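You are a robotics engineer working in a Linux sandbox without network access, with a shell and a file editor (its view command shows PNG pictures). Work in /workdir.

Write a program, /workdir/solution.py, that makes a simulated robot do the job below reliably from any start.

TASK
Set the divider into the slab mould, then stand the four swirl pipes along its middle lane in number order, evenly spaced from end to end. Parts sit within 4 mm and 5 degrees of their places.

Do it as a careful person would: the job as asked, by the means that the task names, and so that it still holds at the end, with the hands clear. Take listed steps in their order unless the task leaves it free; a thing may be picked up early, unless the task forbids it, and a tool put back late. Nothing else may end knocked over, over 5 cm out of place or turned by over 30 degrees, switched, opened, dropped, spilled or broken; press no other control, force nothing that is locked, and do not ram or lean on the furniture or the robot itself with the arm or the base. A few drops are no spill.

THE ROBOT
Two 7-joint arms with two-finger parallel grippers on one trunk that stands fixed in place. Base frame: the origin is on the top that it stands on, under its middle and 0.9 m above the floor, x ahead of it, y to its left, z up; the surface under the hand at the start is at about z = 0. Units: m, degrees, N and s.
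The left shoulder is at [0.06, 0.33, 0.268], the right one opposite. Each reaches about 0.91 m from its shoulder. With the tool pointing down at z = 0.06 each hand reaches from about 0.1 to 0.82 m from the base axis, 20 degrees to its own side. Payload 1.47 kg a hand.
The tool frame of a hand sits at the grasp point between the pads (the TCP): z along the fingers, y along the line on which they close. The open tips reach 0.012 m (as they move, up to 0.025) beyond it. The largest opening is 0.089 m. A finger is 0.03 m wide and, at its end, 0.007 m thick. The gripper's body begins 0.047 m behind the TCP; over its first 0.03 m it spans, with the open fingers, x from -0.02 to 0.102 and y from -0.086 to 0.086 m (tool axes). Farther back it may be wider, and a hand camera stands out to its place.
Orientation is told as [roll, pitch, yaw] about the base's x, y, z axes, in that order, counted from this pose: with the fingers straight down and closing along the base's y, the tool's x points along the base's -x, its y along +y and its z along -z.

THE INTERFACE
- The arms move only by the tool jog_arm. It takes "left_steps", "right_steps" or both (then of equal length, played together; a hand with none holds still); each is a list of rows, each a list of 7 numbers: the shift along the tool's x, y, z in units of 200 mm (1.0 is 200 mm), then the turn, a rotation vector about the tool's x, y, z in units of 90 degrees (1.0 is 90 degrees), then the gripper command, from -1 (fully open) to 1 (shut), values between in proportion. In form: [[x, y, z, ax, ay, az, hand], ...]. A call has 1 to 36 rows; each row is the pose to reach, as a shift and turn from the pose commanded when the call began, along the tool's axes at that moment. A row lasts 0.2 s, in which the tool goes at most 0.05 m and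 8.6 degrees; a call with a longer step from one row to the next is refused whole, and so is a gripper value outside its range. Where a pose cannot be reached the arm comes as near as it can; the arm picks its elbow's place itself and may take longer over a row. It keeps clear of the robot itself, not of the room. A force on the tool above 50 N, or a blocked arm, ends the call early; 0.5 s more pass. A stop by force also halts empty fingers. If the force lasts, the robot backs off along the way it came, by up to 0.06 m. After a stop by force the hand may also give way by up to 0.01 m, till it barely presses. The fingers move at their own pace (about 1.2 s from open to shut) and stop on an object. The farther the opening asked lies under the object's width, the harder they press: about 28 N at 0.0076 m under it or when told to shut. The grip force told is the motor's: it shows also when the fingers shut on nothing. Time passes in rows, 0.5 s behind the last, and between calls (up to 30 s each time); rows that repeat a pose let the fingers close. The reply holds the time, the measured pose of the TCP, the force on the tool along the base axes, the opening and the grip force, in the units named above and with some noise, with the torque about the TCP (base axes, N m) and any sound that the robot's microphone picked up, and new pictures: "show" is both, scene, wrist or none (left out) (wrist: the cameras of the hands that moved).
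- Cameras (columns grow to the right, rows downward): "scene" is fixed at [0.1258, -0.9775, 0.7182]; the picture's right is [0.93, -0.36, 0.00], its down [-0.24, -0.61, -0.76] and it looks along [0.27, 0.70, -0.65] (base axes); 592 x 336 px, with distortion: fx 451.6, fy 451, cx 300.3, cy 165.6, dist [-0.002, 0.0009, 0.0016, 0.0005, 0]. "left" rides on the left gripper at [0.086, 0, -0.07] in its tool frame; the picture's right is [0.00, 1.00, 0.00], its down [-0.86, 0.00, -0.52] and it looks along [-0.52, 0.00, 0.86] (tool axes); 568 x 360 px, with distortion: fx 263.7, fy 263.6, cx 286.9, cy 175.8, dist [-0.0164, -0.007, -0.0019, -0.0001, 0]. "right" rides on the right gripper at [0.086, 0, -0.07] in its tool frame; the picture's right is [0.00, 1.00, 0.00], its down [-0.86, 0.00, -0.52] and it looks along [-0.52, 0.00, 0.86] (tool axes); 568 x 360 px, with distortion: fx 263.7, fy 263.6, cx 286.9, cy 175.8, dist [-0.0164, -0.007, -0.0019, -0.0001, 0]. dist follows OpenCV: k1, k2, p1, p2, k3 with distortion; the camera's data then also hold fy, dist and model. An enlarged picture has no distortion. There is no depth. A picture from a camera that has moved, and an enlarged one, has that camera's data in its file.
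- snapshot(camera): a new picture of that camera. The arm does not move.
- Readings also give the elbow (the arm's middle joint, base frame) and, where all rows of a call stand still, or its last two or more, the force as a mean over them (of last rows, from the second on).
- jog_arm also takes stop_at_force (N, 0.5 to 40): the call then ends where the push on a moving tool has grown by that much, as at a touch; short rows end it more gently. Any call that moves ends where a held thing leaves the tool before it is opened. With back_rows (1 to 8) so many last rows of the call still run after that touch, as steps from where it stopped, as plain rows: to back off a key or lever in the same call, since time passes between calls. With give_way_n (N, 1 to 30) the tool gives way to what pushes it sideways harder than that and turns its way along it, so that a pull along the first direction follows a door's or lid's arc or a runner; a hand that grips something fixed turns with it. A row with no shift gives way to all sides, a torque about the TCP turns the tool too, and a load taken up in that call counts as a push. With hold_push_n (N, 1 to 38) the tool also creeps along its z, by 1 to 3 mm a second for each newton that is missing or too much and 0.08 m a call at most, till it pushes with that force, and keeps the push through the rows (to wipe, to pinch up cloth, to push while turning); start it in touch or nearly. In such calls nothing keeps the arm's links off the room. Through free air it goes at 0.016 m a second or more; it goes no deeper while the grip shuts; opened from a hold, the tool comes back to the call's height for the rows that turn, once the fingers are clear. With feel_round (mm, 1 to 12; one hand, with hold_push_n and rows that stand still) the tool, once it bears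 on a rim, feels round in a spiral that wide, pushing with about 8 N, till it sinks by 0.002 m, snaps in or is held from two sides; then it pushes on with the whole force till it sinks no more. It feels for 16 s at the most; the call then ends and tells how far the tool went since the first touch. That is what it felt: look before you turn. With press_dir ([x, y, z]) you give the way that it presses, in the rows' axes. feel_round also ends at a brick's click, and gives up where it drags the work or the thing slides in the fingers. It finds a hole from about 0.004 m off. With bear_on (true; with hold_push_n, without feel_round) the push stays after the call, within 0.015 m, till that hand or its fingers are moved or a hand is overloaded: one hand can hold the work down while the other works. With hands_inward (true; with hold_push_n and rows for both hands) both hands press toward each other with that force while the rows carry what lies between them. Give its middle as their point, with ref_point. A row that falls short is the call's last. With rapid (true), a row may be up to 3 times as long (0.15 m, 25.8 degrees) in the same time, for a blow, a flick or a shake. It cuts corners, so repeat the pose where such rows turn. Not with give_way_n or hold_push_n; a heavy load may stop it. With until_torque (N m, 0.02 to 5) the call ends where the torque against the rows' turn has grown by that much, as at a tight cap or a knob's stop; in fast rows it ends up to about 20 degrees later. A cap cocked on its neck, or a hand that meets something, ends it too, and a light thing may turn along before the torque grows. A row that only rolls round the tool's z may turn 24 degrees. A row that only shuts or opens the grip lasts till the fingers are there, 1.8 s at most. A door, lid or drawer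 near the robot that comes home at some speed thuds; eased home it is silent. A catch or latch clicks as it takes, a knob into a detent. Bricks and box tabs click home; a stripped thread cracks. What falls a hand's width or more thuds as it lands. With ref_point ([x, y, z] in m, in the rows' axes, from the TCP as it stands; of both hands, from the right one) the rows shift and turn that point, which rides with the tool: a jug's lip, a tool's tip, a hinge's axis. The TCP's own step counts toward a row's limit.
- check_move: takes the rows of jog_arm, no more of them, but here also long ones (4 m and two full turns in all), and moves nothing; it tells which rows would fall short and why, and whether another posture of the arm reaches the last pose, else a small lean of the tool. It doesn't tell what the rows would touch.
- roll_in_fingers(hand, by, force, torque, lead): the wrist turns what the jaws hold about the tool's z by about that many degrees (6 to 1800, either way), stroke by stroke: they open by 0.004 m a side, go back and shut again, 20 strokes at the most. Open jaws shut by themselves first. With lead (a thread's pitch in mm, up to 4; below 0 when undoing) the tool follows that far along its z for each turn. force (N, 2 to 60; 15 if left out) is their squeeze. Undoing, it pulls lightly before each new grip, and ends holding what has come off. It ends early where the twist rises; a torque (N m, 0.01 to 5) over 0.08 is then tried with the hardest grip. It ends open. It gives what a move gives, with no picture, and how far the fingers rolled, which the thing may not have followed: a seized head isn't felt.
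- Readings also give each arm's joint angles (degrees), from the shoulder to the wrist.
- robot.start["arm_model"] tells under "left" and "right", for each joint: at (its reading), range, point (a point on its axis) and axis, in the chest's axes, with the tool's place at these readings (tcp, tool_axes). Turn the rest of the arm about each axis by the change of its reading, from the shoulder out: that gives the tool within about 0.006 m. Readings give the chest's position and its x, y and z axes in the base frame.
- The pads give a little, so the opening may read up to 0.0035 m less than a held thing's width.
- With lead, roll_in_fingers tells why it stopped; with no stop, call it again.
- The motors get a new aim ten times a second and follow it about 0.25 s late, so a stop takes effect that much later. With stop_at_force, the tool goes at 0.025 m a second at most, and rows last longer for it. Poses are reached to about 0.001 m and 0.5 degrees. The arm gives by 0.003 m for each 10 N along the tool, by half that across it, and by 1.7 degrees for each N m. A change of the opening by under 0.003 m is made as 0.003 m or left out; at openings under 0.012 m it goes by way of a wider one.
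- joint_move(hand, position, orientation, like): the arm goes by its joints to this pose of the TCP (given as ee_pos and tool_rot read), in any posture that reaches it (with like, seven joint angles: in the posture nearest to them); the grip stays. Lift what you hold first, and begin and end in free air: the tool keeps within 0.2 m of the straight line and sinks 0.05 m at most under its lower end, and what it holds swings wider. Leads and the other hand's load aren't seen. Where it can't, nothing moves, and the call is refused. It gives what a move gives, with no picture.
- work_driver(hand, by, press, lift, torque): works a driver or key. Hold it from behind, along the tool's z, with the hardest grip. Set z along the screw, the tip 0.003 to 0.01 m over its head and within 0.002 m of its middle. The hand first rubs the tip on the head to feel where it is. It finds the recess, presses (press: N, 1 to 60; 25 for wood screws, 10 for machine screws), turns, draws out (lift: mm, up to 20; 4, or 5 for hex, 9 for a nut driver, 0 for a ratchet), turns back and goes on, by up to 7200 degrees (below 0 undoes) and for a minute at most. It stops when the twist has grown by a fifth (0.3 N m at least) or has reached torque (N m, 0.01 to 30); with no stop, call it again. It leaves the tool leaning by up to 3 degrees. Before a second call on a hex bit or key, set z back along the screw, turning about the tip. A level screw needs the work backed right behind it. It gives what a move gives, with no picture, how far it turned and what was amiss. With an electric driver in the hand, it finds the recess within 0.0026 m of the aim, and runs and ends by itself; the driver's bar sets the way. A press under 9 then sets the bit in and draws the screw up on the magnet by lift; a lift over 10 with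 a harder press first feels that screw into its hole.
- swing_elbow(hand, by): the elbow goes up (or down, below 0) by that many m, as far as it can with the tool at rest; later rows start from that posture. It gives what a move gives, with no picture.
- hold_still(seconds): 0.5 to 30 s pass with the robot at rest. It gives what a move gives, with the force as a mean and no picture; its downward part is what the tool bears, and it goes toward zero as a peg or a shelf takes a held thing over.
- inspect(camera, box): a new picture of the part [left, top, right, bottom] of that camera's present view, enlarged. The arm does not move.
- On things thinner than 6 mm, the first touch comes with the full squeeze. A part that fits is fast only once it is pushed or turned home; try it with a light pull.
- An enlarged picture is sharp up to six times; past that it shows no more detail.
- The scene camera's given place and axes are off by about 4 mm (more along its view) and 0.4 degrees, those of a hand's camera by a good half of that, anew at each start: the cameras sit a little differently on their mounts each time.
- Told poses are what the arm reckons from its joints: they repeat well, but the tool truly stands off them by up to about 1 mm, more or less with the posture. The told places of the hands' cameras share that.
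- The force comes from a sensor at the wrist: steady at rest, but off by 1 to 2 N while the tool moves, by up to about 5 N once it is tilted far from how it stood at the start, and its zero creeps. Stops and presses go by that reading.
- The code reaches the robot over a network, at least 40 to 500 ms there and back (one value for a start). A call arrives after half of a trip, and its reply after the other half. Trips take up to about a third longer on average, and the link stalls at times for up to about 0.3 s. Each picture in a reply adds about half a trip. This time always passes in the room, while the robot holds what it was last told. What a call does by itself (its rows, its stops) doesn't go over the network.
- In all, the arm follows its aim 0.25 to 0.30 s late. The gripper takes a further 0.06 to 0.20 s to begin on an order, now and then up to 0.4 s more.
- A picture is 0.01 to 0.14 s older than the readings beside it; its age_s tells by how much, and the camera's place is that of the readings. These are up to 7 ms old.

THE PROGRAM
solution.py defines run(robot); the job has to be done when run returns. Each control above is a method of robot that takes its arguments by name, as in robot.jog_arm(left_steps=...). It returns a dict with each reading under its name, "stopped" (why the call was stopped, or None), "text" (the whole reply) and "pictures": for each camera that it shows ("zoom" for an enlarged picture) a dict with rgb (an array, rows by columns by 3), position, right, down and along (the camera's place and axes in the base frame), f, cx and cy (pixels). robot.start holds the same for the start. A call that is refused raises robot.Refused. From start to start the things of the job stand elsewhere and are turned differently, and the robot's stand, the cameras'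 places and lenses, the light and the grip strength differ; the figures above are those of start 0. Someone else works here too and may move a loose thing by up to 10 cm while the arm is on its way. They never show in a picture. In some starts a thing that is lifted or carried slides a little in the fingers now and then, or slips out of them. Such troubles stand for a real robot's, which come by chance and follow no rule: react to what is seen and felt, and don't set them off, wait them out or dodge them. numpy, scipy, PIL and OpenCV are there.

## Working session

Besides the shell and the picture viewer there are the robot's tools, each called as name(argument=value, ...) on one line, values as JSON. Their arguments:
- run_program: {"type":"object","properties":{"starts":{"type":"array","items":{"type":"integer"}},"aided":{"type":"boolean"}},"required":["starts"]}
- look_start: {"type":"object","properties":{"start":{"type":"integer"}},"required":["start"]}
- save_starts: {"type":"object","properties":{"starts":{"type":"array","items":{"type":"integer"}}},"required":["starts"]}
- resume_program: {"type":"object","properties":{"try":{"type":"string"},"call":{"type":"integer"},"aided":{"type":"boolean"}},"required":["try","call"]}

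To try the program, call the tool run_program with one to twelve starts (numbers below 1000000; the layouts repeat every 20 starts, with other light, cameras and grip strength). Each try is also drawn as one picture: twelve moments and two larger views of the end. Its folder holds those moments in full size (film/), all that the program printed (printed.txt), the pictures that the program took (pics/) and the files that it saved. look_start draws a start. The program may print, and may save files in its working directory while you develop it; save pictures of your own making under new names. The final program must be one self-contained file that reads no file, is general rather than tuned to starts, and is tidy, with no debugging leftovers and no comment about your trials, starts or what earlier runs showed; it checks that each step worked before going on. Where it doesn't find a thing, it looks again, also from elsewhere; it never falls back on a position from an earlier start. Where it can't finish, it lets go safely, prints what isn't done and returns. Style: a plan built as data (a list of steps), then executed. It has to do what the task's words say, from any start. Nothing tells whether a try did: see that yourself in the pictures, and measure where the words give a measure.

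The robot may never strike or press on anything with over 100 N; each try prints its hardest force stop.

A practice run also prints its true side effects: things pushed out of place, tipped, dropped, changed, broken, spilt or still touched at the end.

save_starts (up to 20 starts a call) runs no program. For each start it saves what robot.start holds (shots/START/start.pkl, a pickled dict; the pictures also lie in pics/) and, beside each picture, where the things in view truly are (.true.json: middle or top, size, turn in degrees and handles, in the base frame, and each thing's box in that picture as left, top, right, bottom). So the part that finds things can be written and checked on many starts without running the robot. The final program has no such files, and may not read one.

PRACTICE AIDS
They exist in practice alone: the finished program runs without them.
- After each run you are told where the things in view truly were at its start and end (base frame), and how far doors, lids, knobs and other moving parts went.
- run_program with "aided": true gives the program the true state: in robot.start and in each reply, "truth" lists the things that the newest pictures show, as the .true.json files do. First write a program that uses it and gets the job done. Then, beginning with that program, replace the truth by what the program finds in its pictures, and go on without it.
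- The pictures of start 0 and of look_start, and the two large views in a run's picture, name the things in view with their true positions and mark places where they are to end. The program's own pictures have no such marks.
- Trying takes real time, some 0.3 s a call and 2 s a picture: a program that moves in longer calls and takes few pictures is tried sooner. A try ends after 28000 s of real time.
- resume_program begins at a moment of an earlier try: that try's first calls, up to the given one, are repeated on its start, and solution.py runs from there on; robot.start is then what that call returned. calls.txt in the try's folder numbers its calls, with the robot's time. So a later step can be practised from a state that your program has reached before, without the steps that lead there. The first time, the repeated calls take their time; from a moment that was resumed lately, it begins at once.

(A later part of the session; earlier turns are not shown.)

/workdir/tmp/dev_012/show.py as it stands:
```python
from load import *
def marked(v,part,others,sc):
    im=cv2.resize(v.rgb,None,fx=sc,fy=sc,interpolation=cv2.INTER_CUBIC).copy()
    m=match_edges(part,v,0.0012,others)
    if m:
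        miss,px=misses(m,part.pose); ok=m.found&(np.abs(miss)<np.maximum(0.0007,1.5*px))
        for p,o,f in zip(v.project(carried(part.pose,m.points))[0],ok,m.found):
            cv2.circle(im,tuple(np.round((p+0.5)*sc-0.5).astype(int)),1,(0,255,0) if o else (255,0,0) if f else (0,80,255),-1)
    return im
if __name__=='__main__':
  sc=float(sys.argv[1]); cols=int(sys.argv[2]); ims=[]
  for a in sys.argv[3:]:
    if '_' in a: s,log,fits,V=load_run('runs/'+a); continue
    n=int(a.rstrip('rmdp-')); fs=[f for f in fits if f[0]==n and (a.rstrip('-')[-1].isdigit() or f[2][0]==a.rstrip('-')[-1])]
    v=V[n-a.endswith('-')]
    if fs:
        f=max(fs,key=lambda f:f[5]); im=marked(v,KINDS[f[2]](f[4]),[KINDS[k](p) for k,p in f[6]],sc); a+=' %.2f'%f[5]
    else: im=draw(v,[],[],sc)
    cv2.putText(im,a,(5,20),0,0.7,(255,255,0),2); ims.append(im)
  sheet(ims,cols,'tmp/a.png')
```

run_program(starts=[1,2,3,5,6,8,10,11,12,13,14,19], aided=true)

```text
start 1: the program ran to its end; ended at 386 s after 233 calls; force stops 0; side effects: none; picture: runs/013_start1/film.png
truly, at the start (base frame, m): mould divider middle [0.522, -0.565, 0.05], turned -90.0 degrees; swirl pipe middle [0.471, -0.38, 0.055], turned -96.0 degrees; swirl pipe middle [0.534, -0.389, 0.055], turned -100.0 degrees; swirl pipe middle [0.597, -0.302, 0.055], turned -87.0 degrees; swirl pipe middle [0.666, -0.304, 0.055], turned 74.0 degrees; spray head middle [0.265, -0.165, 0.149], slid to -0.0 (shut 0.0, open 0.007); slab mould middle [0.315, -0.45, 0.039], turned -90.0 degrees; silicone spatula middle [0.433, 0.092, 0.108], turned 130.0 degrees; alcohol spray middle [0.265, -0.165, 0.067], turned -90.0 degrees; lye jug middle [0.46, -0.228, 0.068], turned 110.0 degrees; bamboo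 swirl stick middle [0.31, -0.665, 0.004], turned -2.0 degrees; mixing bowl middle [0.405, 0.146, 0.076], turned -41.0 degrees; white work mat middle [0.525, 0.155, 0.001], turned -91.0 degrees
truly, at the end (base frame, m): mould divider middle [0.315, -0.45, 0.061], turned -90.0 degrees; swirl pipe middle [0.314, -0.358, 0.066], turned -91.0 degrees; swirl pipe middle [0.315, -0.42, 0.066], turned -90.0 degrees; swirl pipe middle [0.315, -0.481, 0.066], turned -90.0 degrees; swirl pipe middle [0.313, -0.543, 0.066], turned -90.0 degrees; slab mould middle [0.315, -0.45, 0.039], turned -90.0 degrees; spray head middle [0.265, -0.165, 0.149], slid to -0.0 (shut 0.0, open 0.007); bamboo swirl stick middle [0.31, -0.665, 0.004], turned -2.0 degrees; lye jug middle [0.46, -0.228, 0.068], turned 110.0 degrees; silicone spatula middle [0.433, 0.092, 0.108], turned 130.0 degrees; alcohol spray middle [0.265, -0.165, 0.067], turned -90.0 degrees; mixing bowl middle [0.405, 0.146, 0.076], turned -41.0 degrees; white work mat middle [0.525, 0.155, 0.001], turned -91.0 degrees
truly, parts that move: spray head slides from 0 (shut) to 7 (open) mm: -0 at the start, -0 to -0 on the way, -0 at the end; dial turns from 0 (shut) to 355 (open) degrees: 0 at the start, 0 to 0 on the way, 0 at the end
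stand pipe 3 in the middle lane: it slipped out of the fingers
stand pipe 4 in the middle lane: it slipped out of the fingers
Done.
clock 385 cpu 12 calls 233

start 2: the program ran to its end; ended at 236 s after 184 calls; force stops 0; side effects: none; picture: runs/013_start2/film.png
truly, at the start (base frame, m): mould divider middle [0.472, -0.565, 0.05], turned -90.0 degrees; swirl pipe middle [0.419, -0.369, 0.055], turned -112.0 degrees; swirl pipe middle [0.487, -0.362, 0.055], turned -93.0 degrees; swirl pipe middle [0.55, -0.246, 0.055], turned -114.0 degrees; swirl pipe middle [0.619, -0.388, 0.055], turned -81.0 degrees; spray head middle [0.215, -0.165, 0.149], slid to -0.0 (shut 0.0, open 0.007); silicone spatula middle [0.383, 0.092, 0.108], turned 130.0 degrees; lye jug middle [0.41, -0.228, 0.068], turned 110.0 degrees; alcohol spray middle [0.215, -0.165, 0.067], turned -90.0 degrees; slab mould middle [0.265, -0.45, 0.039], turned -90.0 degrees; mixing bowl middle [0.355, 0.146, 0.076], turned -41.0 degrees; bamboo swirl stick middle [0.26, -0.665, 0.004], turned -2.0 degrees; white work mat middle [0.475, 0.155, 0.001], turned -91.0 degrees
truly, at the end (base frame, m): mould divider middle [0.266, -0.451, 0.061], turned -90.0 degrees; swirl pipe middle [0.266, -0.359, 0.066], turned -90.0 degrees; swirl pipe middle [0.266, -0.42, 0.066], turned -90.0 degrees; swirl pipe middle [0.266, -0.481, 0.066], turned -90.0 degrees; swirl pipe middle [0.266, -0.543, 0.066], turned -90.0 degrees; slab mould middle [0.265, -0.45, 0.039], turned -90.0 degrees; spray head middle [0.215, -0.165, 0.149], slid to -0.0 (shut 0.0, open 0.007); bamboo swirl stick middle [0.26, -0.665, 0.004], turned -2.0 degrees; lye jug middle [0.41, -0.228, 0.068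], turned 110.0 degrees; silicone spatula middle [0.383, 0.092, 0.108], turned 130.0 degrees; alcohol spray middle [0.215, -0.165, 0.067], turned -90.0 degrees; mixing bowl middle [0.355, 0.146, 0.076], turned -41.0 degrees; white work mat middle [0.475, 0.155, 0.001], turned -91.0 degrees
truly, parts that move: spray head slides from 0 (shut) to 7 (open) mm: -0 at the start, -0 to -0 on the way, -0 at the end; dial turns from 0 (shut) to 355 (open) degrees: 0 at the start, 0 to 0 on the way, 0 at the end
Done.
clock 235 cpu 10 calls 184

start 3: the program ran to its end; ended at 315 s after 179 calls; force stops 0; side effects: none; picture: runs/013_start3/film.png
truly, at the start (base frame, m): mould divider middle [0.472, -0.615, 0.05], turned -90.0 degrees; swirl pipe middle [0.415, -0.422, 0.055], turned -69.0 degrees; swirl pipe middle [0.51, -0.443, 0.055], turned -89.0 degrees; swirl pipe middle [0.553, -0.362, 0.055], turned -165.0 degrees; swirl pipe middle [0.576, -0.287, 0.055], turned -20.0 degrees; silicone spatula middle [0.383, 0.042, 0.108], turned 130.0 degrees; spray head middle [0.215, -0.215, 0.149], slid to -0.0 (shut 0.0, open 0.007); mixing bowl middle [0.355, 0.096, 0.076], turned -41.0 degrees; lye jug middle [0.41, -0.278, 0.068], turned 110.0 degrees; alcohol spray middle [0.215, -0.215, 0.067], turned -90.0 degrees; white work mat middle [0.475, 0.105, 0.001], turned -91.0 degrees; slab mould middle [0.265, -0.5, 0.039], turned -90.0 degrees; fragrance jar middle [0.622, 0.14, 0.046], turned -78.0 degrees; bamboo swirl stick middle [0.26, -0.715, 0.004], turned -2.0 degrees; jar lid middle [0.65, -0.285, 0.007], turned -90.0 degrees
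truly, at the end (base frame, m): mould divider middle [0.265, -0.5, 0.061], turned -90.0 degrees; swirl pipe middle [0.265, -0.408, 0.066], turned -91.0 degrees; swirl pipe middle [0.265, -0.469, 0.066], turned -91.0 degrees; swirl pipe middle [0.265, -0.53, 0.066], turned -116.0 degrees; swirl pipe middle [0.264, -0.591, 0.066], turned -91.0 degrees; slab mould middle [0.265, -0.5, 0.039], turned -90.0 degrees; spray head middle [0.215, -0.215, 0.149], slid to -0.0 (shut 0.0, open 0.007); bamboo swirl stick middle [0.26, -0.715, 0.004], turned -2.0 degrees; lye jug middle [0.41, -0.278, 0.068], turned 110.0 degrees; alcohol spray middle [0.215, -0.215, 0.067], turned -90.0 degrees; silicone spatula middle [0.383, 0.042, 0.108], turned 130.0 degrees; mixing bowl middle [0.355, 0.096, 0.076], turned -41.0 degrees; gold-taped pouring jug middle [0.23, 0.436, 0.058], turned -12.0 degrees; cup of gold colourant middle [0.362, 0.423, 0.029], turned -90.0 degrees; white work mat middle [0.475, 0.105, 0.001], turned -91.0 degrees
truly, parts that move: spray head slides from 0 (shut) to 7 (open) mm: -0 at the start, -0 to -0 on the way, -0 at the end; dial turns from 0 (shut) to 355 (open) degrees: 0 at the start, 0 to 0 on the way, 0 at the end
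Done.
clock 313 cpu 9 calls 179

start 5: the program ran to its end; ended at 472 s after 259 calls; force stops 0; side effects: none; picture: runs/013_start5/film.png
truly, at the start (base frame, m): mould divider middle [0.472, -0.565, 0.05], turned -90.0 degrees; swirl pipe middle [0.414, -0.391, 0.055], turned -83.0 degrees; swirl pipe middle [0.538, -0.384, 0.055], turned -89.0 degrees; swirl pipe middle [0.558, -0.294, 0.055], turned 83.0 degrees; swirl pipe middle [0.709, -0.376, 0.055], turned 3.0 degrees; spray head middle [0.215, -0.165, 0.149], slid to -0.0 (shut 0.0, open 0.007); silicone spatula middle [0.383, 0.092, 0.108], turned 130.0 degrees; slab mould middle [0.265, -0.45, 0.039], turned -90.0 degrees; lye jug middle [0.41, -0.228, 0.068], turned 110.0 degrees; alcohol spray middle [0.215, -0.165, 0.067], turned -90.0 degrees; mixing bowl middle [0.355, 0.146, 0.076], turned -41.0 degrees; bamboo swirl stick middle [0.26, -0.665, 0.004], turned -2.0 degrees; mould lid middle [0.678, -0.585, 0.016], turned -90.0 degrees; white work mat middle [0.474, 0.155, 0.001], turned -90.0 degrees; jar lid middle [0.65, -0.235, 0.007], turned -90.0 degrees; dial middle [0.735, -0.245, 0.048], turned to 0.0 degrees (shut 0.0, open 355.0)
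truly, at the end (base frame, m): mould divider middle [0.267, -0.451, 0.061], turned -90.0 degrees; swirl pipe middle [0.266, -0.359, 0.066], turned -91.0 degrees; swirl pipe middle [0.267, -0.419, 0.066], turned -91.0 degrees; swirl pipe middle [0.267, -0.481, 0.066], turned -92.0 degrees; swirl pipe middle [0.267, -0.543, 0.066], turned -91.0 degrees; slab mould middle [0.265, -0.45, 0.039], turned -90.0 degrees; spray head middle [0.215, -0.165, 0.149], slid to -0.0 (shut 0.0, open 0.007); bamboo swirl stick middle [0.26, -0.665, 0.004], turned -2.0 degrees; lye jug middle [0.41, -0.228, 0.068], turned 110.0 degrees; silicone spatula middle [0.383, 0.092, 0.108], turned 130.0 degrees; alcohol spray middle [0.215, -0.165, 0.067], turned -90.0 degrees; mixing bowl middle [0.355, 0.146, 0.076], turned -41.0 degrees; white work mat middle [0.474, 0.155, 0.001], turned -90.0 degrees
truly, parts that move: spray head slides from 0 (shut) to 7 (open) mm: -0 at the start, -0 to -0 on the way, -0 at the end; dial turns from 0 (shut) to 355 (open) degrees: 0 at the start, 0 to 0 on the way, 0 at the end
stand pipe 3 in the middle lane: the divider is no longer where it was
stand pipe 3 in the middle lane: the divider is no longer where it was
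Done.
clock 471 cpu 12 calls 259

start 6: the program ran to its end; ended at 307 s after 187 calls; force stops 0; side effects: none; picture: runs/013_start6/film.png
truly, at the start (base frame, m): mould divider middle [0.522, -0.565, 0.05], turned -90.0 degrees; swirl pipe middle [0.468, -0.382, 0.055], turned -105.0 degrees; swirl pipe middle [0.537, -0.362, 0.055], turned -93.0 degrees; swirl pipe middle [0.612, -0.298, 0.055], turned -97.0 degrees; swirl pipe middle [0.704, -0.38, 0.055], turned 129.0 degrees; spray head middle [0.265, -0.165, 0.149], slid to -0.0 (shut 0.0, open 0.007); silicone spatula middle [0.433, 0.092, 0.108], turned 130.0 degrees; alcohol spray middle [0.265, -0.165, 0.067], turned -90.0 degrees; lye jug middle [0.46, -0.228, 0.068], turned 110.0 degrees; mixing bowl middle [0.405, 0.146, 0.076], turned -41.0 degrees; slab mould middle [0.315, -0.45, 0.039], turned -90.0 degrees; white work mat middle [0.524, 0.155, 0.001], turned -90.0 degrees; bamboo swirl stick middle [0.31, -0.665, 0.004], turned -2.0 degrees
truly, at the end (base frame, m): mould divider middle [0.314, -0.45, 0.061], turned -90.0 degrees; swirl pipe middle [0.315, -0.358, 0.066], turned -90.0 degrees; swirl pipe middle [0.314, -0.419, 0.066], turned -91.0 degrees; swirl pipe middle [0.314, -0.48, 0.066], turned -91.0 degrees; swirl pipe middle [0.314, -0.543, 0.066], turned -61.0 degrees; slab mould middle [0.315, -0.45, 0.039], turned -90.0 degrees; spray head middle [0.265, -0.165, 0.149], slid to -0.0 (shut 0.0, open 0.007); bamboo swirl stick middle [0.31, -0.665, 0.004], turned -2.0 degrees; lye jug middle [0.46, -0.228, 0.068], turned 110.0 degrees; silicone spatula middle [0.433, 0.092, 0.108], turned 130.0 degrees; alcohol spray middle [0.265, -0.165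, 0.067], turned -90.0 degrees; mixing bowl middle [0.405, 0.146, 0.076], turned -41.0 degrees; white work mat middle [0.524, 0.155, 0.001], turned -90.0 degrees
truly, parts that move: spray head slides from 0 (shut) to 7 (open) mm: -0 at the start, -0 to -0 on the way, -0 at the end; dial turns from 0 (shut) to 355 (open) degrees: 0 at the start, 0 to 0 on the way, 0 at the end
Done.
clock 306 cpu 10 calls 187

start 8: the program ran to its end; ended at 357 s after 221 calls; force stops 0; side effects: none; picture: runs/013_start8/film.png
truly, at the start (base frame, m): mould divider middle [0.472, -0.565, 0.05], turned -90.0 degrees; swirl pipe middle [0.42, -0.355, 0.055], turned -97.0 degrees; swirl pipe middle [0.487, -0.398, 0.055], turned -87.0 degrees; swirl pipe middle [0.547, -0.294, 0.055], turned -55.0 degrees; swirl pipe middle [0.663, -0.361, 0.055], turned 25.0 degrees; spray head middle [0.215, -0.165, 0.149], slid to -0.0 (shut 0.0, open 0.007); silicone spatula middle [0.383, 0.092, 0.108], turned 130.0 degrees; alcohol spray middle [0.215, -0.165, 0.067], turned -90.0 degrees; mixing bowl middle [0.355, 0.146, 0.076], turned -41.0 degrees; slab mould middle [0.265, -0.45, 0.039], turned -90.0 degrees; lye jug middle [0.41, -0.228, 0.068], turned 110.0 degrees; bamboo swirl stick middle [0.26, -0.665, 0.004], turned -2.0 degrees; white work mat middle [0.475, 0.155, 0.001], turned -91.0 degrees
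truly, at the end (base frame, m): mould divider middle [0.265, -0.449, 0.061], turned -90.0 degrees; swirl pipe middle [0.266, -0.357, 0.066], turned -90.0 degrees; swirl pipe middle [0.265, -0.418, 0.066], turned -92.0 degrees; swirl pipe middle [0.266, -0.479, 0.066], turned -90.0 degrees; swirl pipe middle [0.266, -0.542, 0.066], turned -91.0 degrees; slab mould middle [0.265, -0.45, 0.039], turned -90.0 degrees; spray head middle [0.215, -0.165, 0.149], slid to -0.0 (shut 0.0, open 0.007); bamboo swirl stick middle [0.26, -0.665, 0.004], turned -2.0 degrees; lye jug middle [0.41, -0.228, 0.068], turned 110.0 degrees; silicone spatula middle [0.383, 0.092, 0.108], turned 130.0 degrees; alcohol spray middle [0.215, -0.165, 0.067], turned -90.0 degrees; mixing bowl middle [0.355, 0.146, 0.076], turned -41.0 degrees; white work mat middle [0.475, 0.155, 0.001], turned -91.0 degrees; cup of gold colourant middle [0.362, 0.473, 0.029], turned -90.0 degrees; gold-taped pouring jug middle [0.23, 0.486, 0.058], turned -12.0 degrees
truly, parts that move: spray head slides from 0 (shut) to 7 (open) mm: -0 at the start, -0 to -0 on the way, -0 at the end; dial turns from 0 (shut) to 355 (open) degrees: 0 at the start, 0 to 0 on the way, 0 at the end
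stand pipe 2 in the middle lane: it slipped out of the fingers
stand pipe 4 in the middle lane: it slipped out of the fingers
Done.
clock 356 cpu 12 calls 221

start 10: the program ran to its end; ended at 279 s after 180 calls; force stops 0; side effects: none; picture: runs/013_start10/film.png
truly, at the start (base frame, m): mould divider middle [0.472, -0.565, 0.05], turned -90.0 degrees; swirl pipe middle [0.426, -0.375, 0.055], turned -92.0 degrees; swirl pipe middle [0.487, -0.362, 0.055], turned -93.0 degrees; swirl pipe middle [0.562, -0.304, 0.055], turned -103.0 degrees; swirl pipe middle [0.58, -0.214, 0.055], turned -140.0 degrees; silicone spatula middle [0.383, 0.092, 0.108], turned 130.0 degrees; lye jug middle [0.41, -0.228, 0.068], turned 110.0 degrees; mixing bowl middle [0.355, 0.146, 0.076], turned -41.0 degrees; spray head middle [0.215, -0.165, 0.149], slid to -0.0 (shut 0.0, open 0.007); white work mat middle [0.475, 0.155, 0.001], turned -91.0 degrees; fragrance jar middle [0.622, 0.19, 0.046], turned -78.0 degrees; alcohol spray middle [0.215, -0.165, 0.067], turned -90.0 degrees; slab mould middle [0.265, -0.45, 0.039], turned -90.0 degrees; jar lid middle [0.65, -0.235, 0.007], turned -90.0 degrees; bamboo swirl stick middle [0.26, -0.665, 0.004], turned -2.0 degrees; dial middle [0.735, -0.245, 0.048], turned to 0.0 degrees (shut 0.0, open 355.0)
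truly, at the end (base frame, m): mould divider middle [0.265, -0.451, 0.061], turned -90.0 degrees; swirl pipe middle [0.265, -0.359, 0.066], turned -90.0 degrees; swirl pipe middle [0.266, -0.42, 0.066], turned -90.0 degrees; swirl pipe middle [0.265, -0.482, 0.066], turned -91.0 degrees; swirl pipe middle [0.264, -0.543, 0.066], turned -90.0 degrees; slab mould middle [0.265, -0.45, 0.039], turned -90.0 degrees; spray head middle [0.215, -0.165, 0.149], slid to -0.0 (shut 0.0, open 0.007); bamboo swirl stick middle [0.26, -0.665, 0.004], turned -2.0 degrees; lye jug middle [0.41, -0.228, 0.068], turned 110.0 degrees; silicone spatula middle [0.383, 0.092, 0.108], turned 130.0 degrees; alcohol spray middle [0.215, -0.165, 0.067], turned -90.0 degrees; mixing bowl middle [0.355, 0.146, 0.076], turned -41.0 degrees; white work mat middle [0.475, 0.155, 0.001], turned -91.0 degrees
truly, parts that move: spray head slides from 0 (shut) to 7 (open) mm: -0 at the start, -0 to -0 on the way, -0 at the end; dial turns from 0 (shut) to 355 (open) degrees: 0 at the start, 0 to 0 on the way, 0 at the end
Done.
clock 278 cpu 9 calls 180

start 11: the program ran to its end; ended at 267 s after 178 calls; force stops 0; side effects: none; picture: runs/013_start11/film.png
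truly, at the start (base frame, m): mould divider middle [0.522, -0.615, 0.05], turned -90.0 degrees; swirl pipe middle [0.348, -0.298, 0.055], turned -73.0 degrees; swirl pipe middle [0.463, -0.439, 0.055], turned -92.0 degrees; swirl pipe middle [0.625, -0.432, 0.055], turned -80.0 degrees; swirl pipe middle [0.615, -0.258, 0.055], turned 133.0 degrees; silicone spatula middle [0.433, 0.042, 0.108], turned 130.0 degrees; spray head middle [0.265, -0.215, 0.149], slid to -0.0 (shut 0.0, open 0.007); slab mould middle [0.315, -0.5, 0.039], turned -90.0 degrees; mixing bowl middle [0.405, 0.096, 0.076], turned -41.0 degrees; alcohol spray middle [0.265, -0.215, 0.067], turned -90.0 degrees; lye jug middle [0.46, -0.278, 0.068], turned 110.0 degrees; bamboo swirl stick middle [0.31, -0.715, 0.004], turned -2.0 degrees; white work mat middle [0.525, 0.105, 0.001], turned -91.0 degrees; fragrance jar middle [0.672, 0.14, 0.046], turned -78.0 degrees
truly, at the end (base frame, m): mould divider middle [0.315, -0.501, 0.061], turned -90.0 degrees; swirl pipe middle [0.316, -0.408, 0.066], turned -90.0 degrees; swirl pipe middle [0.316, -0.469, 0.066], turned -91.0 degrees; swirl pipe middle [0.315, -0.531, 0.066], turned -90.0 degrees; swirl pipe middle [0.316, -0.593, 0.066], turned -56.0 degrees; slab mould middle [0.315, -0.5, 0.039], turned -90.0 degrees; spray head middle [0.265, -0.215, 0.149], slid to -0.0 (shut 0.0, open 0.007); bamboo swirl stick middle [0.31, -0.715, 0.004], turned -2.0 degrees; lye jug middle [0.46, -0.278, 0.068], turned 110.0 degrees; alcohol spray middle [0.265, -0.215, 0.067], turned -90.0 degrees; silicone spatula middle [0.433, 0.042, 0.108], turned 130.0 degrees; mixing bowl middle [0.405, 0.096, 0.076], turned -41.0 degrees; gold-taped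 pouring jug middle [0.28, 0.436, 0.058], turned -12.0 degrees; cup of gold colourant middle [0.412, 0.423, 0.029], turned -90.0 degrees
truly, parts that move: spray head slides from 0 (shut) to 7 (open) mm: -0 at the start, -0 to -0 on the way, -0 at the end; dial turns from 0 (shut) to 355 (open) degrees: 0 at the start, 0 to 0 on the way, 0 at the end
Done.
clock 266 cpu 9 calls 178

start 12: the program ran to its end; ended at 265 s after 173 calls; force stops 0; side effects: none; picture: runs/013_start12/film.png
truly, at the start (base frame, m): mould divider middle [0.472, -0.615, 0.05], turned -90.0 degrees; swirl pipe middle [0.417, -0.41, 0.055], turned -105.0 degrees; swirl pipe middle [0.489, -0.429, 0.055], turned -176.0 degrees; swirl pipe middle [0.549, -0.4, 0.055], turned -84.0 degrees; swirl pipe middle [0.57, -0.297, 0.055], turned -93.0 degrees; silicone spatula middle [0.383, 0.042, 0.108], turned 130.0 degrees; spray head middle [0.215, -0.215, 0.149], slid to -0.0 (shut 0.0, open 0.007); lye jug middle [0.41, -0.278, 0.068], turned 110.0 degrees; mixing bowl middle [0.355, 0.096, 0.076], turned -41.0 degrees; slab mould middle [0.265, -0.5, 0.039], turned -90.0 degrees; alcohol spray middle [0.215, -0.215, 0.067], turned -90.0 degrees; white work mat middle [0.475, 0.105, 0.001], turned -91.0 degrees; jar lid middle [0.65, -0.285, 0.007], turned -90.0 degrees
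truly, at the end (base frame, m): mould divider middle [0.265, -0.5, 0.061], turned -90.0 degrees; swirl pipe middle [0.265, -0.408, 0.066], turned -91.0 degrees; swirl pipe middle [0.266, -0.469, 0.066], turned -130.0 degrees; swirl pipe middle [0.265, -0.531, 0.066], turned -91.0 degrees; swirl pipe middle [0.265, -0.593, 0.066], turned -90.0 degrees; slab mould middle [0.265, -0.5, 0.039], turned -90.0 degrees; spray head middle [0.215, -0.215, 0.149], slid to -0.0 (shut 0.0, open 0.007); bamboo swirl stick middle [0.26, -0.715, 0.004], turned -2.0 degrees; lye jug middle [0.41, -0.278, 0.068], turned 110.0 degrees; alcohol spray middle [0.215, -0.215, 0.067], turned -90.0 degrees; silicone spatula middle [0.383, 0.042, 0.108], turned 130.0 degrees; mixing bowl middle [0.355, 0.096, 0.076], turned -41.0 degrees; gold-taped pouring jug middle [0.23, 0.436, 0.058], turned -12.0 degrees; cup of gold colourant middle [0.362, 0.423, 0.029], turned -90.0 degrees; white work mat middle [0.475, 0.105, 0.001], turned -91.0 degrees
truly, parts that move: spray head slides from 0 (shut) to 7 (open) mm: -0 at the start, -0 to -0 on the way, -0 at the end; dial turns from 0 (shut) to 355 (open) degrees: 0 at the start, 0 to 0 on the way, 0 at the end
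Done.
clock 264 cpu 10 calls 173

start 13: the program ran to its end; ended at 302 s after 231 calls; force stops 0; side effects: none; picture: runs/013_start13/film.png
truly, at the start (base frame, m): mould divider middle [0.472, -0.565, 0.05], turned -90.0 degrees; swirl pipe middle [0.421, -0.387, 0.055], turned -131.0 degrees; swirl pipe middle [0.487, -0.362, 0.055], turned -93.0 degrees; swirl pipe middle [0.561, -0.378, 0.055], turned -99.0 degrees; swirl pipe middle [0.573, -0.231, 0.055], turned -53.0 degrees; silicone spatula middle [0.383, 0.092, 0.108], turned 130.0 degrees; spray head middle [0.215, -0.165, 0.149], slid to -0.0 (shut 0.0, open 0.007); lye jug middle [0.41, -0.228, 0.068], turned 110.0 degrees; mixing bowl middle [0.355, 0.146, 0.076], turned -41.0 degrees; alcohol spray middle [0.215, -0.165, 0.067], turned -90.0 degrees; slab mould middle [0.265, -0.45, 0.039], turned -90.0 degrees; white work mat middle [0.474, 0.155, 0.001], turned -90.0 degrees; bamboo swirl stick middle [0.26, -0.665, 0.004], turned -2.0 degrees; fragrance jar middle [0.622, 0.19, 0.046], turned -78.0 degrees; jar lid middle [0.65, -0.235, 0.007], turned -90.0 degrees; mould lid middle [0.678, -0.585, 0.016], turned -90.0 degrees
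truly, at the end (base frame, m): mould divider middle [0.265, -0.45, 0.061], turned -90.0 degrees; swirl pipe middle [0.265, -0.358, 0.066], turned -90.0 degrees; swirl pipe middle [0.266, -0.418, 0.066], turned -90.0 degrees; swirl pipe middle [0.265, -0.48, 0.066], turned -89.0 degrees; swirl pipe middle [0.266, -0.542, 0.066], turned -90.0 degrees; slab mould middle [0.265, -0.45, 0.039], turned -90.0 degrees; spray head middle [0.215, -0.165, 0.149], slid to -0.0 (shut 0.0, open 0.007); bamboo swirl stick middle [0.26, -0.665, 0.004], turned -2.0 degrees; lye jug middle [0.41, -0.228, 0.068], turned 110.0 degrees; silicone spatula middle [0.383, 0.092, 0.108], turned 130.0 degrees; alcohol spray middle [0.215, -0.165, 0.067], turned -90.0 degrees; mixing bowl middle [0.355, 0.146, 0.076], turned -41.0 degrees; white work mat middle [0.474, 0.155, 0.001], turned -90.0 degrees
truly, parts that move: spray head slides from 0 (shut) to 7 (open) mm: -0 at the start, -0 to -0 on the way, -0 at the end; dial turns from 0 (shut) to 355 (open) degrees: 0 at the start, 0 to 0 on the way, 0 at the end
stand pipe 1 in the middle lane: it slipped out of the fingers
stand pipe 3 in the middle lane: it slipped out of the fingers
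Done.
clock 301 cpu 14 calls 231

start 14: the program ran to its end; ended at 513 s after 288 calls; force stops 0; side effects: none; picture: runs/013_start14/film.png
truly, at the start (base frame, m): mould divider middle [0.472, -0.565, 0.05], turned -90.0 degrees; swirl pipe middle [0.419, -0.371, 0.055], turned -92.0 degrees; swirl pipe middle [0.505, -0.388, 0.055], turned -92.0 degrees; swirl pipe middle [0.542, -0.244, 0.055], turned 91.0 degrees; swirl pipe middle [0.665, -0.376, 0.055], turned 90.0 degrees; silicone spatula middle [0.383, 0.092, 0.108], turned 130.0 degrees; spray head middle [0.215, -0.165, 0.149], slid to -0.0 (shut 0.0, open 0.007); lye jug middle [0.41, -0.228, 0.068], turned 110.0 degrees; alcohol spray middle [0.215, -0.165, 0.067], turned -90.0 degrees; mixing bowl middle [0.355, 0.146, 0.076], turned -41.0 degrees; slab mould middle [0.265, -0.45, 0.039], turned -90.0 degrees; white work mat middle [0.475, 0.155, 0.001], turned -91.0 degrees; bamboo swirl stick middle [0.26, -0.665, 0.004], turned -2.0 degrees; fragrance jar middle [0.622, 0.19, 0.046], turned -78.0 degrees; jar lid middle [0.65, -0.235, 0.007], turned -90.0 degrees; mould lid middle [0.678, -0.585, 0.016], turned -90.0 degrees
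truly, at the end (base frame, m): mould divider middle [0.265, -0.452, 0.061], turned -90.0 degrees; swirl pipe middle [0.265, -0.36, 0.066], turned -90.0 degrees; swirl pipe middle [0.265, -0.422, 0.066], turned -90.0 degrees; swirl pipe middle [0.265, -0.483, 0.066], turned -90.0 degrees; swirl pipe middle [0.265, -0.544, 0.066], turned -89.0 degrees; slab mould middle [0.265, -0.45, 0.039], turned -90.0 degrees; spray head middle [0.215, -0.165, 0.149], slid to -0.0 (shut 0.0, open 0.007); bamboo swirl stick middle [0.26, -0.665, 0.004], turned -2.0 degrees; silicone spatula middle [0.383, 0.092, 0.108], turned 130.0 degrees; lye jug middle [0.41, -0.228, 0.068], turned 110.0 degrees; alcohol spray middle [0.215, -0.165, 0.067], turned -90.0 degrees; mixing bowl middle [0.355, 0.146, 0.076], turned -41.0 degrees; white work mat middle [0.475, 0.155, 0.001], turned -91.0 degrees
truly, parts that move: spray head slides from 0 (shut) to 7 (open) mm: -0 at the start, -0 to -0 on the way, -0 at the end; dial turns from 0 (shut) to 355 (open) degrees: 0 at the start, 0 to 0 on the way, 0 at the end
set the divider into the mould: it slipped out of the fingers
stand pipe 1 in the middle lane: it slipped out of the fingers
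stand pipe 2 in the middle lane: it slipped out of the fingers
Done.
clock 512 cpu 16 calls 288

start 19: the program ran to its end; ended at 177 s after 110 calls; force stops 0; side effects: none; picture: runs/013_start19/film.png
truly, at the start (base frame, m): mould divider middle [0.472, -0.565, 0.05], turned -90.0 degrees; swirl pipe middle [0.3, -0.245, 0.055], turned -63.0 degrees; swirl pipe middle [0.434, -0.372, 0.055], turned -79.0 degrees; swirl pipe middle [0.522, -0.396, 0.055], turned -108.0 degrees; swirl pipe middle [0.578, -0.28, 0.055], turned -1.0 degrees; silicone spatula middle [0.383, 0.092, 0.108], turned 130.0 degrees; slab mould middle [0.265, -0.45, 0.039], turned -90.0 degrees; mixing bowl middle [0.355, 0.146, 0.076], turned -41.0 degrees; lye jug middle [0.41, -0.228, 0.068], turned 110.0 degrees; spray head middle [0.215, -0.165, 0.149], slid to -0.0 (shut 0.0, open 0.007); white work mat middle [0.475, 0.155, 0.001], turned -91.0 degrees; bamboo swirl stick middle [0.26, -0.665, 0.004], turned -2.0 degrees; fragrance jar middle [0.622, 0.19, 0.046], turned -78.0 degrees; alcohol spray middle [0.215, -0.165, 0.067], turned -90.0 degrees; mould lid middle [0.678, -0.585, 0.016], turned -90.0 degrees; jar lid middle [0.65, -0.235, 0.007], turned -90.0 degrees
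truly, at the end (base frame, m): mould divider middle [0.489, -0.635, 0.052], turned -90.0 degrees; swirl pipe middle [0.3, -0.245, 0.055], turned -63.0 degrees; swirl pipe middle [0.434, -0.372, 0.055], turned -79.0 degrees; swirl pipe middle [0.522, -0.396, 0.055], turned -108.0 degrees; swirl pipe middle [0.578, -0.28, 0.055], turned -1.0 degrees; mould lid middle [0.678, -0.585, 0.016], turned -90.0 degrees; bamboo swirl stick middle [0.26, -0.665, 0.004], turned -2.0 degrees; silicone spatula middle [0.383, 0.092, 0.108], turned 130.0 degrees; slab mould middle [0.265, -0.45, 0.039], turned -90.0 degrees; mixing bowl middle [0.355, 0.146, 0.076], turned -41.0 degrees; white work mat middle [0.475, 0.155, 0.001], turned -91.0 degrees; lye jug middle [0.41, -0.228, 0.068], turned 110.0 degrees
truly, parts that move: spray head slides from 0 (shut) to 7 (open) mm: -0 at the start, -0 to -0 on the way, -0 at the end; dial turns from 0 (shut) to 355 (open) degrees: 0 at the start, 0 to 0 on the way, 0 at the end
set the divider into the mould: the divider is no longer where it was
set the divider into the mould: it slipped out of the fingers
set the divider into the mould: the divider is no longer where it was
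set the divider into the mould: the divider is no longer where it was
set the divider into the mould: the divider is not to be seen
set the divider into the mould: the divider is no longer where it was
Not done: set the divider into the mould; stand pipe 1 in the middle lane; stand pipe 2 in the middle lane; stand pipe 3 in the middle lane; stand pipe 4 in the middle lane
clock 177 cpu 26 calls 110
```

```bash
cd /workdir && grep -v "search<" runs/013_start19/trace.txt | sed -n 8,60p | cut -c1-140; echo; awk '/let_go/{c++} c<2' runs/013_start14/trace.txt | tail -14 | cut -c1-140; echo;  awk '/let_go/{c++} c<1' runs/013_start5/trace.txt | tail -9 | cut -c1-140; grep -B8 -m1 "recover" runs/013_start5/trace.txt | cut -c1-140
```

```text
[ 19   32.6]   fit confirm<locate mould [ 0.2656 -0.4497  0.0385]  sup 0.91 moved 0.3 err [ 0.6  0.3 -0.5] tilt 0.0/0 yaw -0.1
[ 19   32.6] locate divider
[ 21   34.9]   fit confirm<locate divider [ 0.4726 -0.5652  0.05  ]  sup 0.77 moved 0.2 err [ 0.6 -0.2  0. ] tilt 0.0/0 yaw -0.0
[ 21   34.9]   fit confirm<locate divider [ 0.4726 -0.5652  0.05  ]  sup 0.77 moved 0.2 err [ 0.6 -0.2  0. ] tilt 0.0/0 yaw -0.0
[ 21   34.9]   fit confirm<locate divider [ 0.4726 -0.5652  0.05  ]  sup 0.77 moved 0.0 err [ 0.6 -0.2  0. ] tilt 0.0/0 yaw -0.0
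[ 21   34.9] pick divider 
[ 23   36.2]   fit confirm<pick divider [ 0.4724 -0.5651  0.05  ]  sup 0.95 moved 0.2 err [ 0.4 -0.1  0. ] tilt 0.0/0 yaw -0.0
[ 25   39.8]   fit confirm<pick divider [ 0.473  -0.5652  0.05  ]  sup 0.01 moved 0.6 err [ 6.  65.8  0. ] tilt 0.0/0 yaw -0.5
[ 25   39.8]   fit confirm<pick divider [ 0.4671 -0.5657  0.05  ]  sup 0.05 moved 5.3 err [ 0.1 65.3  0. ] tilt 0.0/0 yaw -0.1
[ 25   39.8]   fit confirm<pick divider [ 0.4671 -0.5662  0.05  ]  sup 0.05 moved 0.4 err [ 0.1 64.8  0. ] tilt 0.0/0 yaw -0.1
[ 25   39.8] recover
[ 27   44.1] locate mould
[ 29   46.5]   fit confirm<locate mould [ 0.2658 -0.4499  0.0385]  sup 0.91 moved 0.2 err [ 0.8  0.1 -0.5] tilt 0.0/0 yaw -0.1
[ 29   46.5] locate divider
[ 31   48.8]   fit confirm<locate divider [ 0.4723 -0.5652  0.05  ]  sup 0.05 moved 0.2 err [ 5.3 65.8  0. ] tilt 0.0/0 yaw -0.5
[ 31   48.8]   fit confirm<locate divider [ 0.4676 -0.5651  0.05  ]  sup 0.06 moved 4.8 err [ 0.6 65.9  0. ] tilt 0.0/0 yaw -0.1
[ 31   48.8]   fit confirm<locate divider [ 0.4676 -0.565   0.05  ]  sup 0.06 moved 0.0 err [ 0.6 66.   0. ] tilt 0.0/0 yaw -0.0
[ 35   54.9]   fit confirm<locate divider [ 0.4676 -0.6308  0.05  ]  sup 0.90 moved 0.0 err [0.6 0.2 0. ] tilt 0.0/0 yaw -0.1
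[ 35   54.9] pick divider 
[ 37   56.2]   fit confirm<pick divider [ 0.4672 -0.6305  0.05  ]  sup 0.94 moved 0.5 err [0.2 0.5 0. ] tilt 0.0/0 yaw -0.2
[ 39   59.7]   fit confirm<pick divider [ 0.4673 -0.6306  0.05  ]  sup 0.95 moved 0.1 err [0.3 0.4 0. ] tilt 0.0/0 yaw -0.1
[ 41   64.7] put  mould 
[ 42   67.2] STOP stopped in row 11 (right hand): the held thing left the tool; the comm [0.4667, -0.6308, 0.1845] [-0.1, 0.0, -0.2]
[ 42   67.2] recover
[ 42   67.2] let_go 
[ 45   72.8] locate mould
[ 47   75.2]   fit confirm<locate mould [ 0.2658 -0.4498  0.0385]  sup 0.91 moved 0.1 err [ 0.8  0.2 -0.5] tilt 0.0/0 yaw -0.1
[ 47   75.2] locate divider
[ 49   77.7]   fit confirm<locate divider [ 0.4674 -0.6333  0.05  ]  sup 0.07 moved 2.6 err [-21.6   1.7  -2. ] tilt 0.0/2 yaw 0.5
[ 49   77.7]   fit confirm<locate divider [ 0.4725 -0.6336  0.05  ]  sup 0.19 moved 6.0 err [-16.5   1.4  -2. ] tilt 0.0/2 yaw 1.0
[ 49   77.7]   fit confirm<locate divider [ 0.4729 -0.6336  0.05  ]  sup 0.17 moved 0.3 err [-16.1   1.4  -2. ] tilt 0.0/2 yaw 1.2
[ 53   83.1]   fit confirm<locate divider [ 0.4879 -0.6365  0.05  ]  sup 0.56 moved 0.7 err [-1.1 -1.5 -2. ] tilt 0.0/2 yaw -0.5
[ 53   83.1]   fit confirm<locate divider [ 0.4879 -0.6365  0.05  ]  sup 0.58 moved 0.7 err [-1.1 -1.5 -2. ] tilt 0.0/2 yaw -0.5
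[ 53   83.1]   fit confirm<locate divider [ 0.4879 -0.6365  0.05  ]  sup 0.56 moved 0.0 err [-1.1 -1.5 -2. ] tilt 0.0/2 yaw -0.5
[ 53   83.1] pick divider 
[ 55   84.7]   fit confirm<pick divider [ 0.4879 -0.6335  0.05  ]  sup 0.44 moved 2.9 err [-1.1  1.5 -2. ] tilt 0.0/2 yaw -0.2
[ 55   84.7]   fit confirm<pick divider [ 0.488  -0.6315  0.05  ]  sup 0.57 moved 5.0 err [-1.   3.5 -2. ] tilt 0.0/2 yaw -0.2
[ 55   84.7]   fit confirm<pick divider [ 0.4879 -0.631   0.05  ]  sup 0.57 moved 0.5 err [-1.1  4.  -2. ] tilt 0.0/2 yaw -0.2
[ 57   88.2]   fit confirm<pick divider [ 0.4875 -0.6305  0.05  ]  sup 0.39 moved 0.7 err [-1.5  4.5 -2. ] tilt 0.0/2 yaw -0.1
[ 57   88.2]   fit confirm<pick divider [ 0.4877 -0.6293  0.05  ]  sup 0.40 moved 1.7 err [-1.3  5.7 -2. ] tilt 0.0/2 yaw 0.0
[ 57   88.2]   fit confirm<pick divider [ 0.4875 -0.629   0.05  ]  sup 0.40 moved 0.4 err [-1.5  6.  -2. ] tilt 0.0/2 yaw -0.1
[ 57   88.2] recover
[ 59   92.5] locate mould
[ 61   95.3]   fit confirm<locate mould [ 0.2658 -0.45    0.0385]  sup 0.91 moved 0.3 err [ 0.8 -0.  -0.5] tilt 0.0/0 yaw -0.1
[ 61   95.3] locate divider
[ 63   98.0]   fit confirm<locate divider [ 0.4879 -0.632   0.05  ]  sup 0.32 moved 0.9 err [-1.1  3.  -2. ] tilt 0.0/2 yaw -0.3
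[ 63   98.0]   fit confirm<locate divider [ 0.4879 -0.6359  0.05  ]  sup 0.44 moved 4.9 err [-1.1 -0.9 -2. ] tilt 0.0/2 yaw -0.3
[ 63   98.0]   fit confirm<locate divider [ 0.4879 -0.636   0.05  ]  sup 0.48 moved 0.1 err [-1.1 -1.  -2. ] tilt 0.0/2 yaw -0.4
[ 67  103.4]   fit confirm<locate divider [ 0.4881 -0.6361  0.05  ]  sup 0.44 moved 0.5 err [-0.9 -1.1 -2. ] tilt 0.0/2 yaw -0.4
[ 67  103.4]   fit confirm<locate divider [ 0.4881 -0.6362  0.05  ]  sup 0.46 moved 0.5 err [-0.9 -1.2 -2. ] tilt 0.0/2 yaw -0.4
[ 67  103.4]   fit confirm<locate divider [ 0.4881 -0.6362  0.05  ]  sup 0.45 moved 0.0 err [-0.9 -1.2 -2. ] tilt 0.0/2 yaw -0.4
[ 71  109.4]   fit confirm<locate divider [ 0.4879 -0.6363  0.05  ]  sup 0.59 moved 0.8 err [-1.1 -1.3 -2. ] tilt 0.0/2 yaw -0.4
[ 71  109.4]   fit confirm<locate divider [ 0.4879 -0.6363  0.05  ]  sup 0.59 moved 0.8 err [-1.1 -1.3 -2. ] tilt 0.0/2 yaw -0.4

[ 41   79.7] put  mould 
[ 44   83.4]   fit watch<carry divider [ 0.4788 -0.5655  0.2048]  sup 0.88 moved 0.7 err [-0.2 -2.5 -0.2] tilt 0.1/0 yaw -0.0
[ 48   90.7]   fit watch<line_up divider [ 0.2653 -0.4517  0.1422]  sup 0.84 moved 0.2 err [ 0.3 -2.7  0.2] tilt 0.0/0 yaw -0.2
[ 48   90.7]   fit confirm<watch mould [ 0.2652 -0.4515  0.0385]  sup 0.90 moved 0.6 err [ 0.2 -1.5 -0.5] tilt 0.0/0 yaw -0.0
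[ 49   93.5] STOP stopped in row 2 (right hand): the force on the tool changed by as muc [0.2658, -0.4516, 0.1428] [0.1, -0.2, -2.9]
[ 51   93.5]   fit watch<line_up divider [ 0.2657 -0.4518  0.1255]  sup 0.82 moved 0.5 err [ 0.7 -2.8  0.5] tilt 1.8/2 yaw -0.1
[ 55   96.8]   fit watch<line_up divider [ 0.2647 -0.4505  0.1429]  sup 0.85 moved 0.1 err [ 0.7 -2.5  0.9] tilt 0.3/0 yaw -0.2
[ 55   96.8]   fit confirm<watch mould [ 0.2651 -0.452   0.0385]  sup 0.86 moved 0.5 err [ 0.1 -2.  -0.5] tilt 0.0/0 yaw -0.0
[ 56   99.7] STOP stopped in row 2 (right hand): the force on the tool changed by as muc [0.2651, -0.4492, 0.1418] [-0.1, -0.2, -2.2]
[ 58   99.7]   fit watch<line_up divider [ 0.2645 -0.4491  0.1246]  sup 0.82 moved 1.1 err [-0.5 -1.1  0.6] tilt 3.1/3 yaw -0.2
[ 62  103.2]   fit watch<line_up divider [ 0.2658 -0.4531  0.1434]  sup 0.82 moved 0.3 err [-0.2 -1.1  0.4] tilt 0.3/0 yaw 0.3
[ 62  103.2]   fit confirm<watch mould [ 0.2649 -0.4517  0.0385]  sup 0.92 moved 0.3 err [-0.1 -1.7 -0.5] tilt 0.0/0 yaw -0.0
[ 65  108.0]   fit watch<line_up divider [ 0.2648 -0.4524  0.0639]  sup 0.82 moved 0.5 err [-0.2 -1.4  0.9] tilt 0.2/0 yaw 0.2
[ 66  110.2] STOP stopped in row 1 (right hand): the force on the tool changed by as muc [0.2655, -0.4518, 0.0791] [0.2, 0.0, -2.7]

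[ 23   42.7]   fit confirm<pick divider [ 0.472  -0.5661  0.05  ]  sup 0.93 moved 0.5 err [-0.  -1.1 -0. ] tilt 0.0/0 yaw 0.1
[ 25   46.8]   fit confirm<pick divider [ 0.472  -0.5656  0.05  ]  sup 0.95 moved 0.5 err [-0.  -0.6  0. ] tilt 0.0/0 yaw 0.1
[ 27   52.6] put  mould 
[ 30   56.2]   fit watch<carry divider [ 0.4717 -0.565   0.2048]  sup 0.87 moved 0.2 err [-0.3  0.   0.8] tilt 0.2/0 yaw 0.1
[ 34   63.6]   fit watch<line_up divider [ 0.2649 -0.4502  0.1431]  sup 0.88 moved 0.5 err [-0.1 -0.2  1.1] tilt 0.2/0 yaw 0.1
[ 34   63.6]   fit confirm<watch mould [ 0.2654 -0.4502  0.0385]  sup 0.89 moved 0.4 err [ 0.4 -0.2 -0.5] tilt 0.0/0 yaw 0.0
[ 37   68.5]   fit watch<line_up divider [ 0.2644 -0.4508  0.0638]  sup 0.82 moved 0.6 err [-0.6  0.2  0.8] tilt 0.3/0 yaw 0.1
[ 40   70.6]   fit watch<line_up divider [ 0.2648 -0.4507  0.0641]  sup 0.82 moved 0.6 err [-0.2  0.3  1.1] tilt 0.3/0 yaw 0.1
[ 41   72.9] STOP stopped in row 1 (right hand): the force on the tool changed by as muc [0.2665, -0.4506, 0.079] [-0.4, 0.2, -2.7]
[129  225.2]   fit watch<line_up pipe [ 0.2667 -0.483   0.1833]  sup 0.92 moved 1.3 err [-0.3 -1.   0.3] tilt 0.4/1
[129  225.2]   fit confirm<watch divider [ 0.2665 -0.452   0.061 ]  sup 0.56 moved 0.9 err [-0.5 -1.  -0. ] tilt 0.0/0 yaw 0.1
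[129  225.2]   fit confirm<watch divider [ 0.2666 -0.4525  0.061 ]  sup 0.73 moved 1.4 err [-0.4 -1.5 -0. ] tilt 0.0/0 yaw 0.1
[129  225.2]   fit confirm<watch divider [ 0.2666 -0.4529  0.061 ]  sup 0.56 moved 0.4 err [-0.4 -1.9 -0. ] tilt 0.0/0 yaw 0.1
[132  227.3]   fit watch<line_up pipe [ 0.2669 -0.4842  0.1822]  sup 0.91 moved 0.3 err [-0.1 -1.2  0.2] tilt 0.3/0
[132  227.3]   fit confirm<watch divider [ 0.267  -0.4534  0.061 ]  sup 0.47 moved 0.6 err [ 0.  -2.4 -0. ] tilt 0.0/0 yaw 0.0
[132  227.3]   fit confirm<watch divider [ 0.267  -0.4533  0.061 ]  sup 0.47 moved 0.6 err [-0.  -2.3 -0. ] tilt 0.0/0 yaw 0.1
[132  227.3]   fit confirm<watch divider [ 0.267  -0.4534  0.061 ]  sup 0.47 moved 0.1 err [ 0.  -2.4  0. ] tilt 0.0/0 yaw 0.0
[132  227.3] recover
```

```bash
cd /workdir && python3 dev/show.py 0.8 3 013_start19 53 57 013_start5 129d- 132d- 132d 013_start14 44- 2>&1 | tail -3;  awk '/let_go/{c++} c<2' runs/013_start14/trace.txt | grep -B12 -m2 "put  mould" | tail -13 | cut -c1-140
```

```text
[ 28   55.6] STOP stopped in row 9 (right hand): the held thing left the tool; the comma [0.4719, -0.5662, 0.1572] [0.2, -0.1, -0.8]
[ 28   55.6] recover
[ 28   55.6] let_go 
[ 31   62.5] locate mould
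[ 33   64.9]   fit confirm<locate mould [ 0.2651 -0.4521  0.0385]  sup 0.89 moved 0.4 err [ 0.1 -2.1 -0.5] tilt 0.0/0 yaw -0.1
[ 33   64.9] locate divider
[ 35   67.7]   fit confirm<locate divider [ 0.471  -0.5641  0.05  ]  sup 0.22 moved 2.4 err [-8.  -1.1 -0. ] tilt 0.0/0 yaw -0.1
[ 35   67.7]   fit confirm<locate divider [ 0.479  -0.5639  0.05  ]  sup 0.79 moved 7.6 err [ 0.  -0.9 -0. ] tilt 0.0/0 yaw -0.0
[ 35   67.7]   fit confirm<locate divider [ 0.479  -0.5638  0.05  ]  sup 0.79 moved 0.0 err [ 0.  -0.8 -0. ] tilt 0.0/0 yaw -0.0
[ 35   67.7] pick divider 
[ 37   69.7]   fit confirm<pick divider [ 0.4791 -0.5643  0.05  ]  sup 0.91 moved 0.4 err [ 0.1 -1.3 -0. ] tilt 0.0/0 yaw 0.0
[ 39   73.7]   fit confirm<pick divider [ 0.479 -0.565  0.05 ]  sup 0.95 moved 0.8 err [ 0. -2. -0.] tilt 0.0/0 yaw 0.0
[ 41   79.7] put  mould 
```

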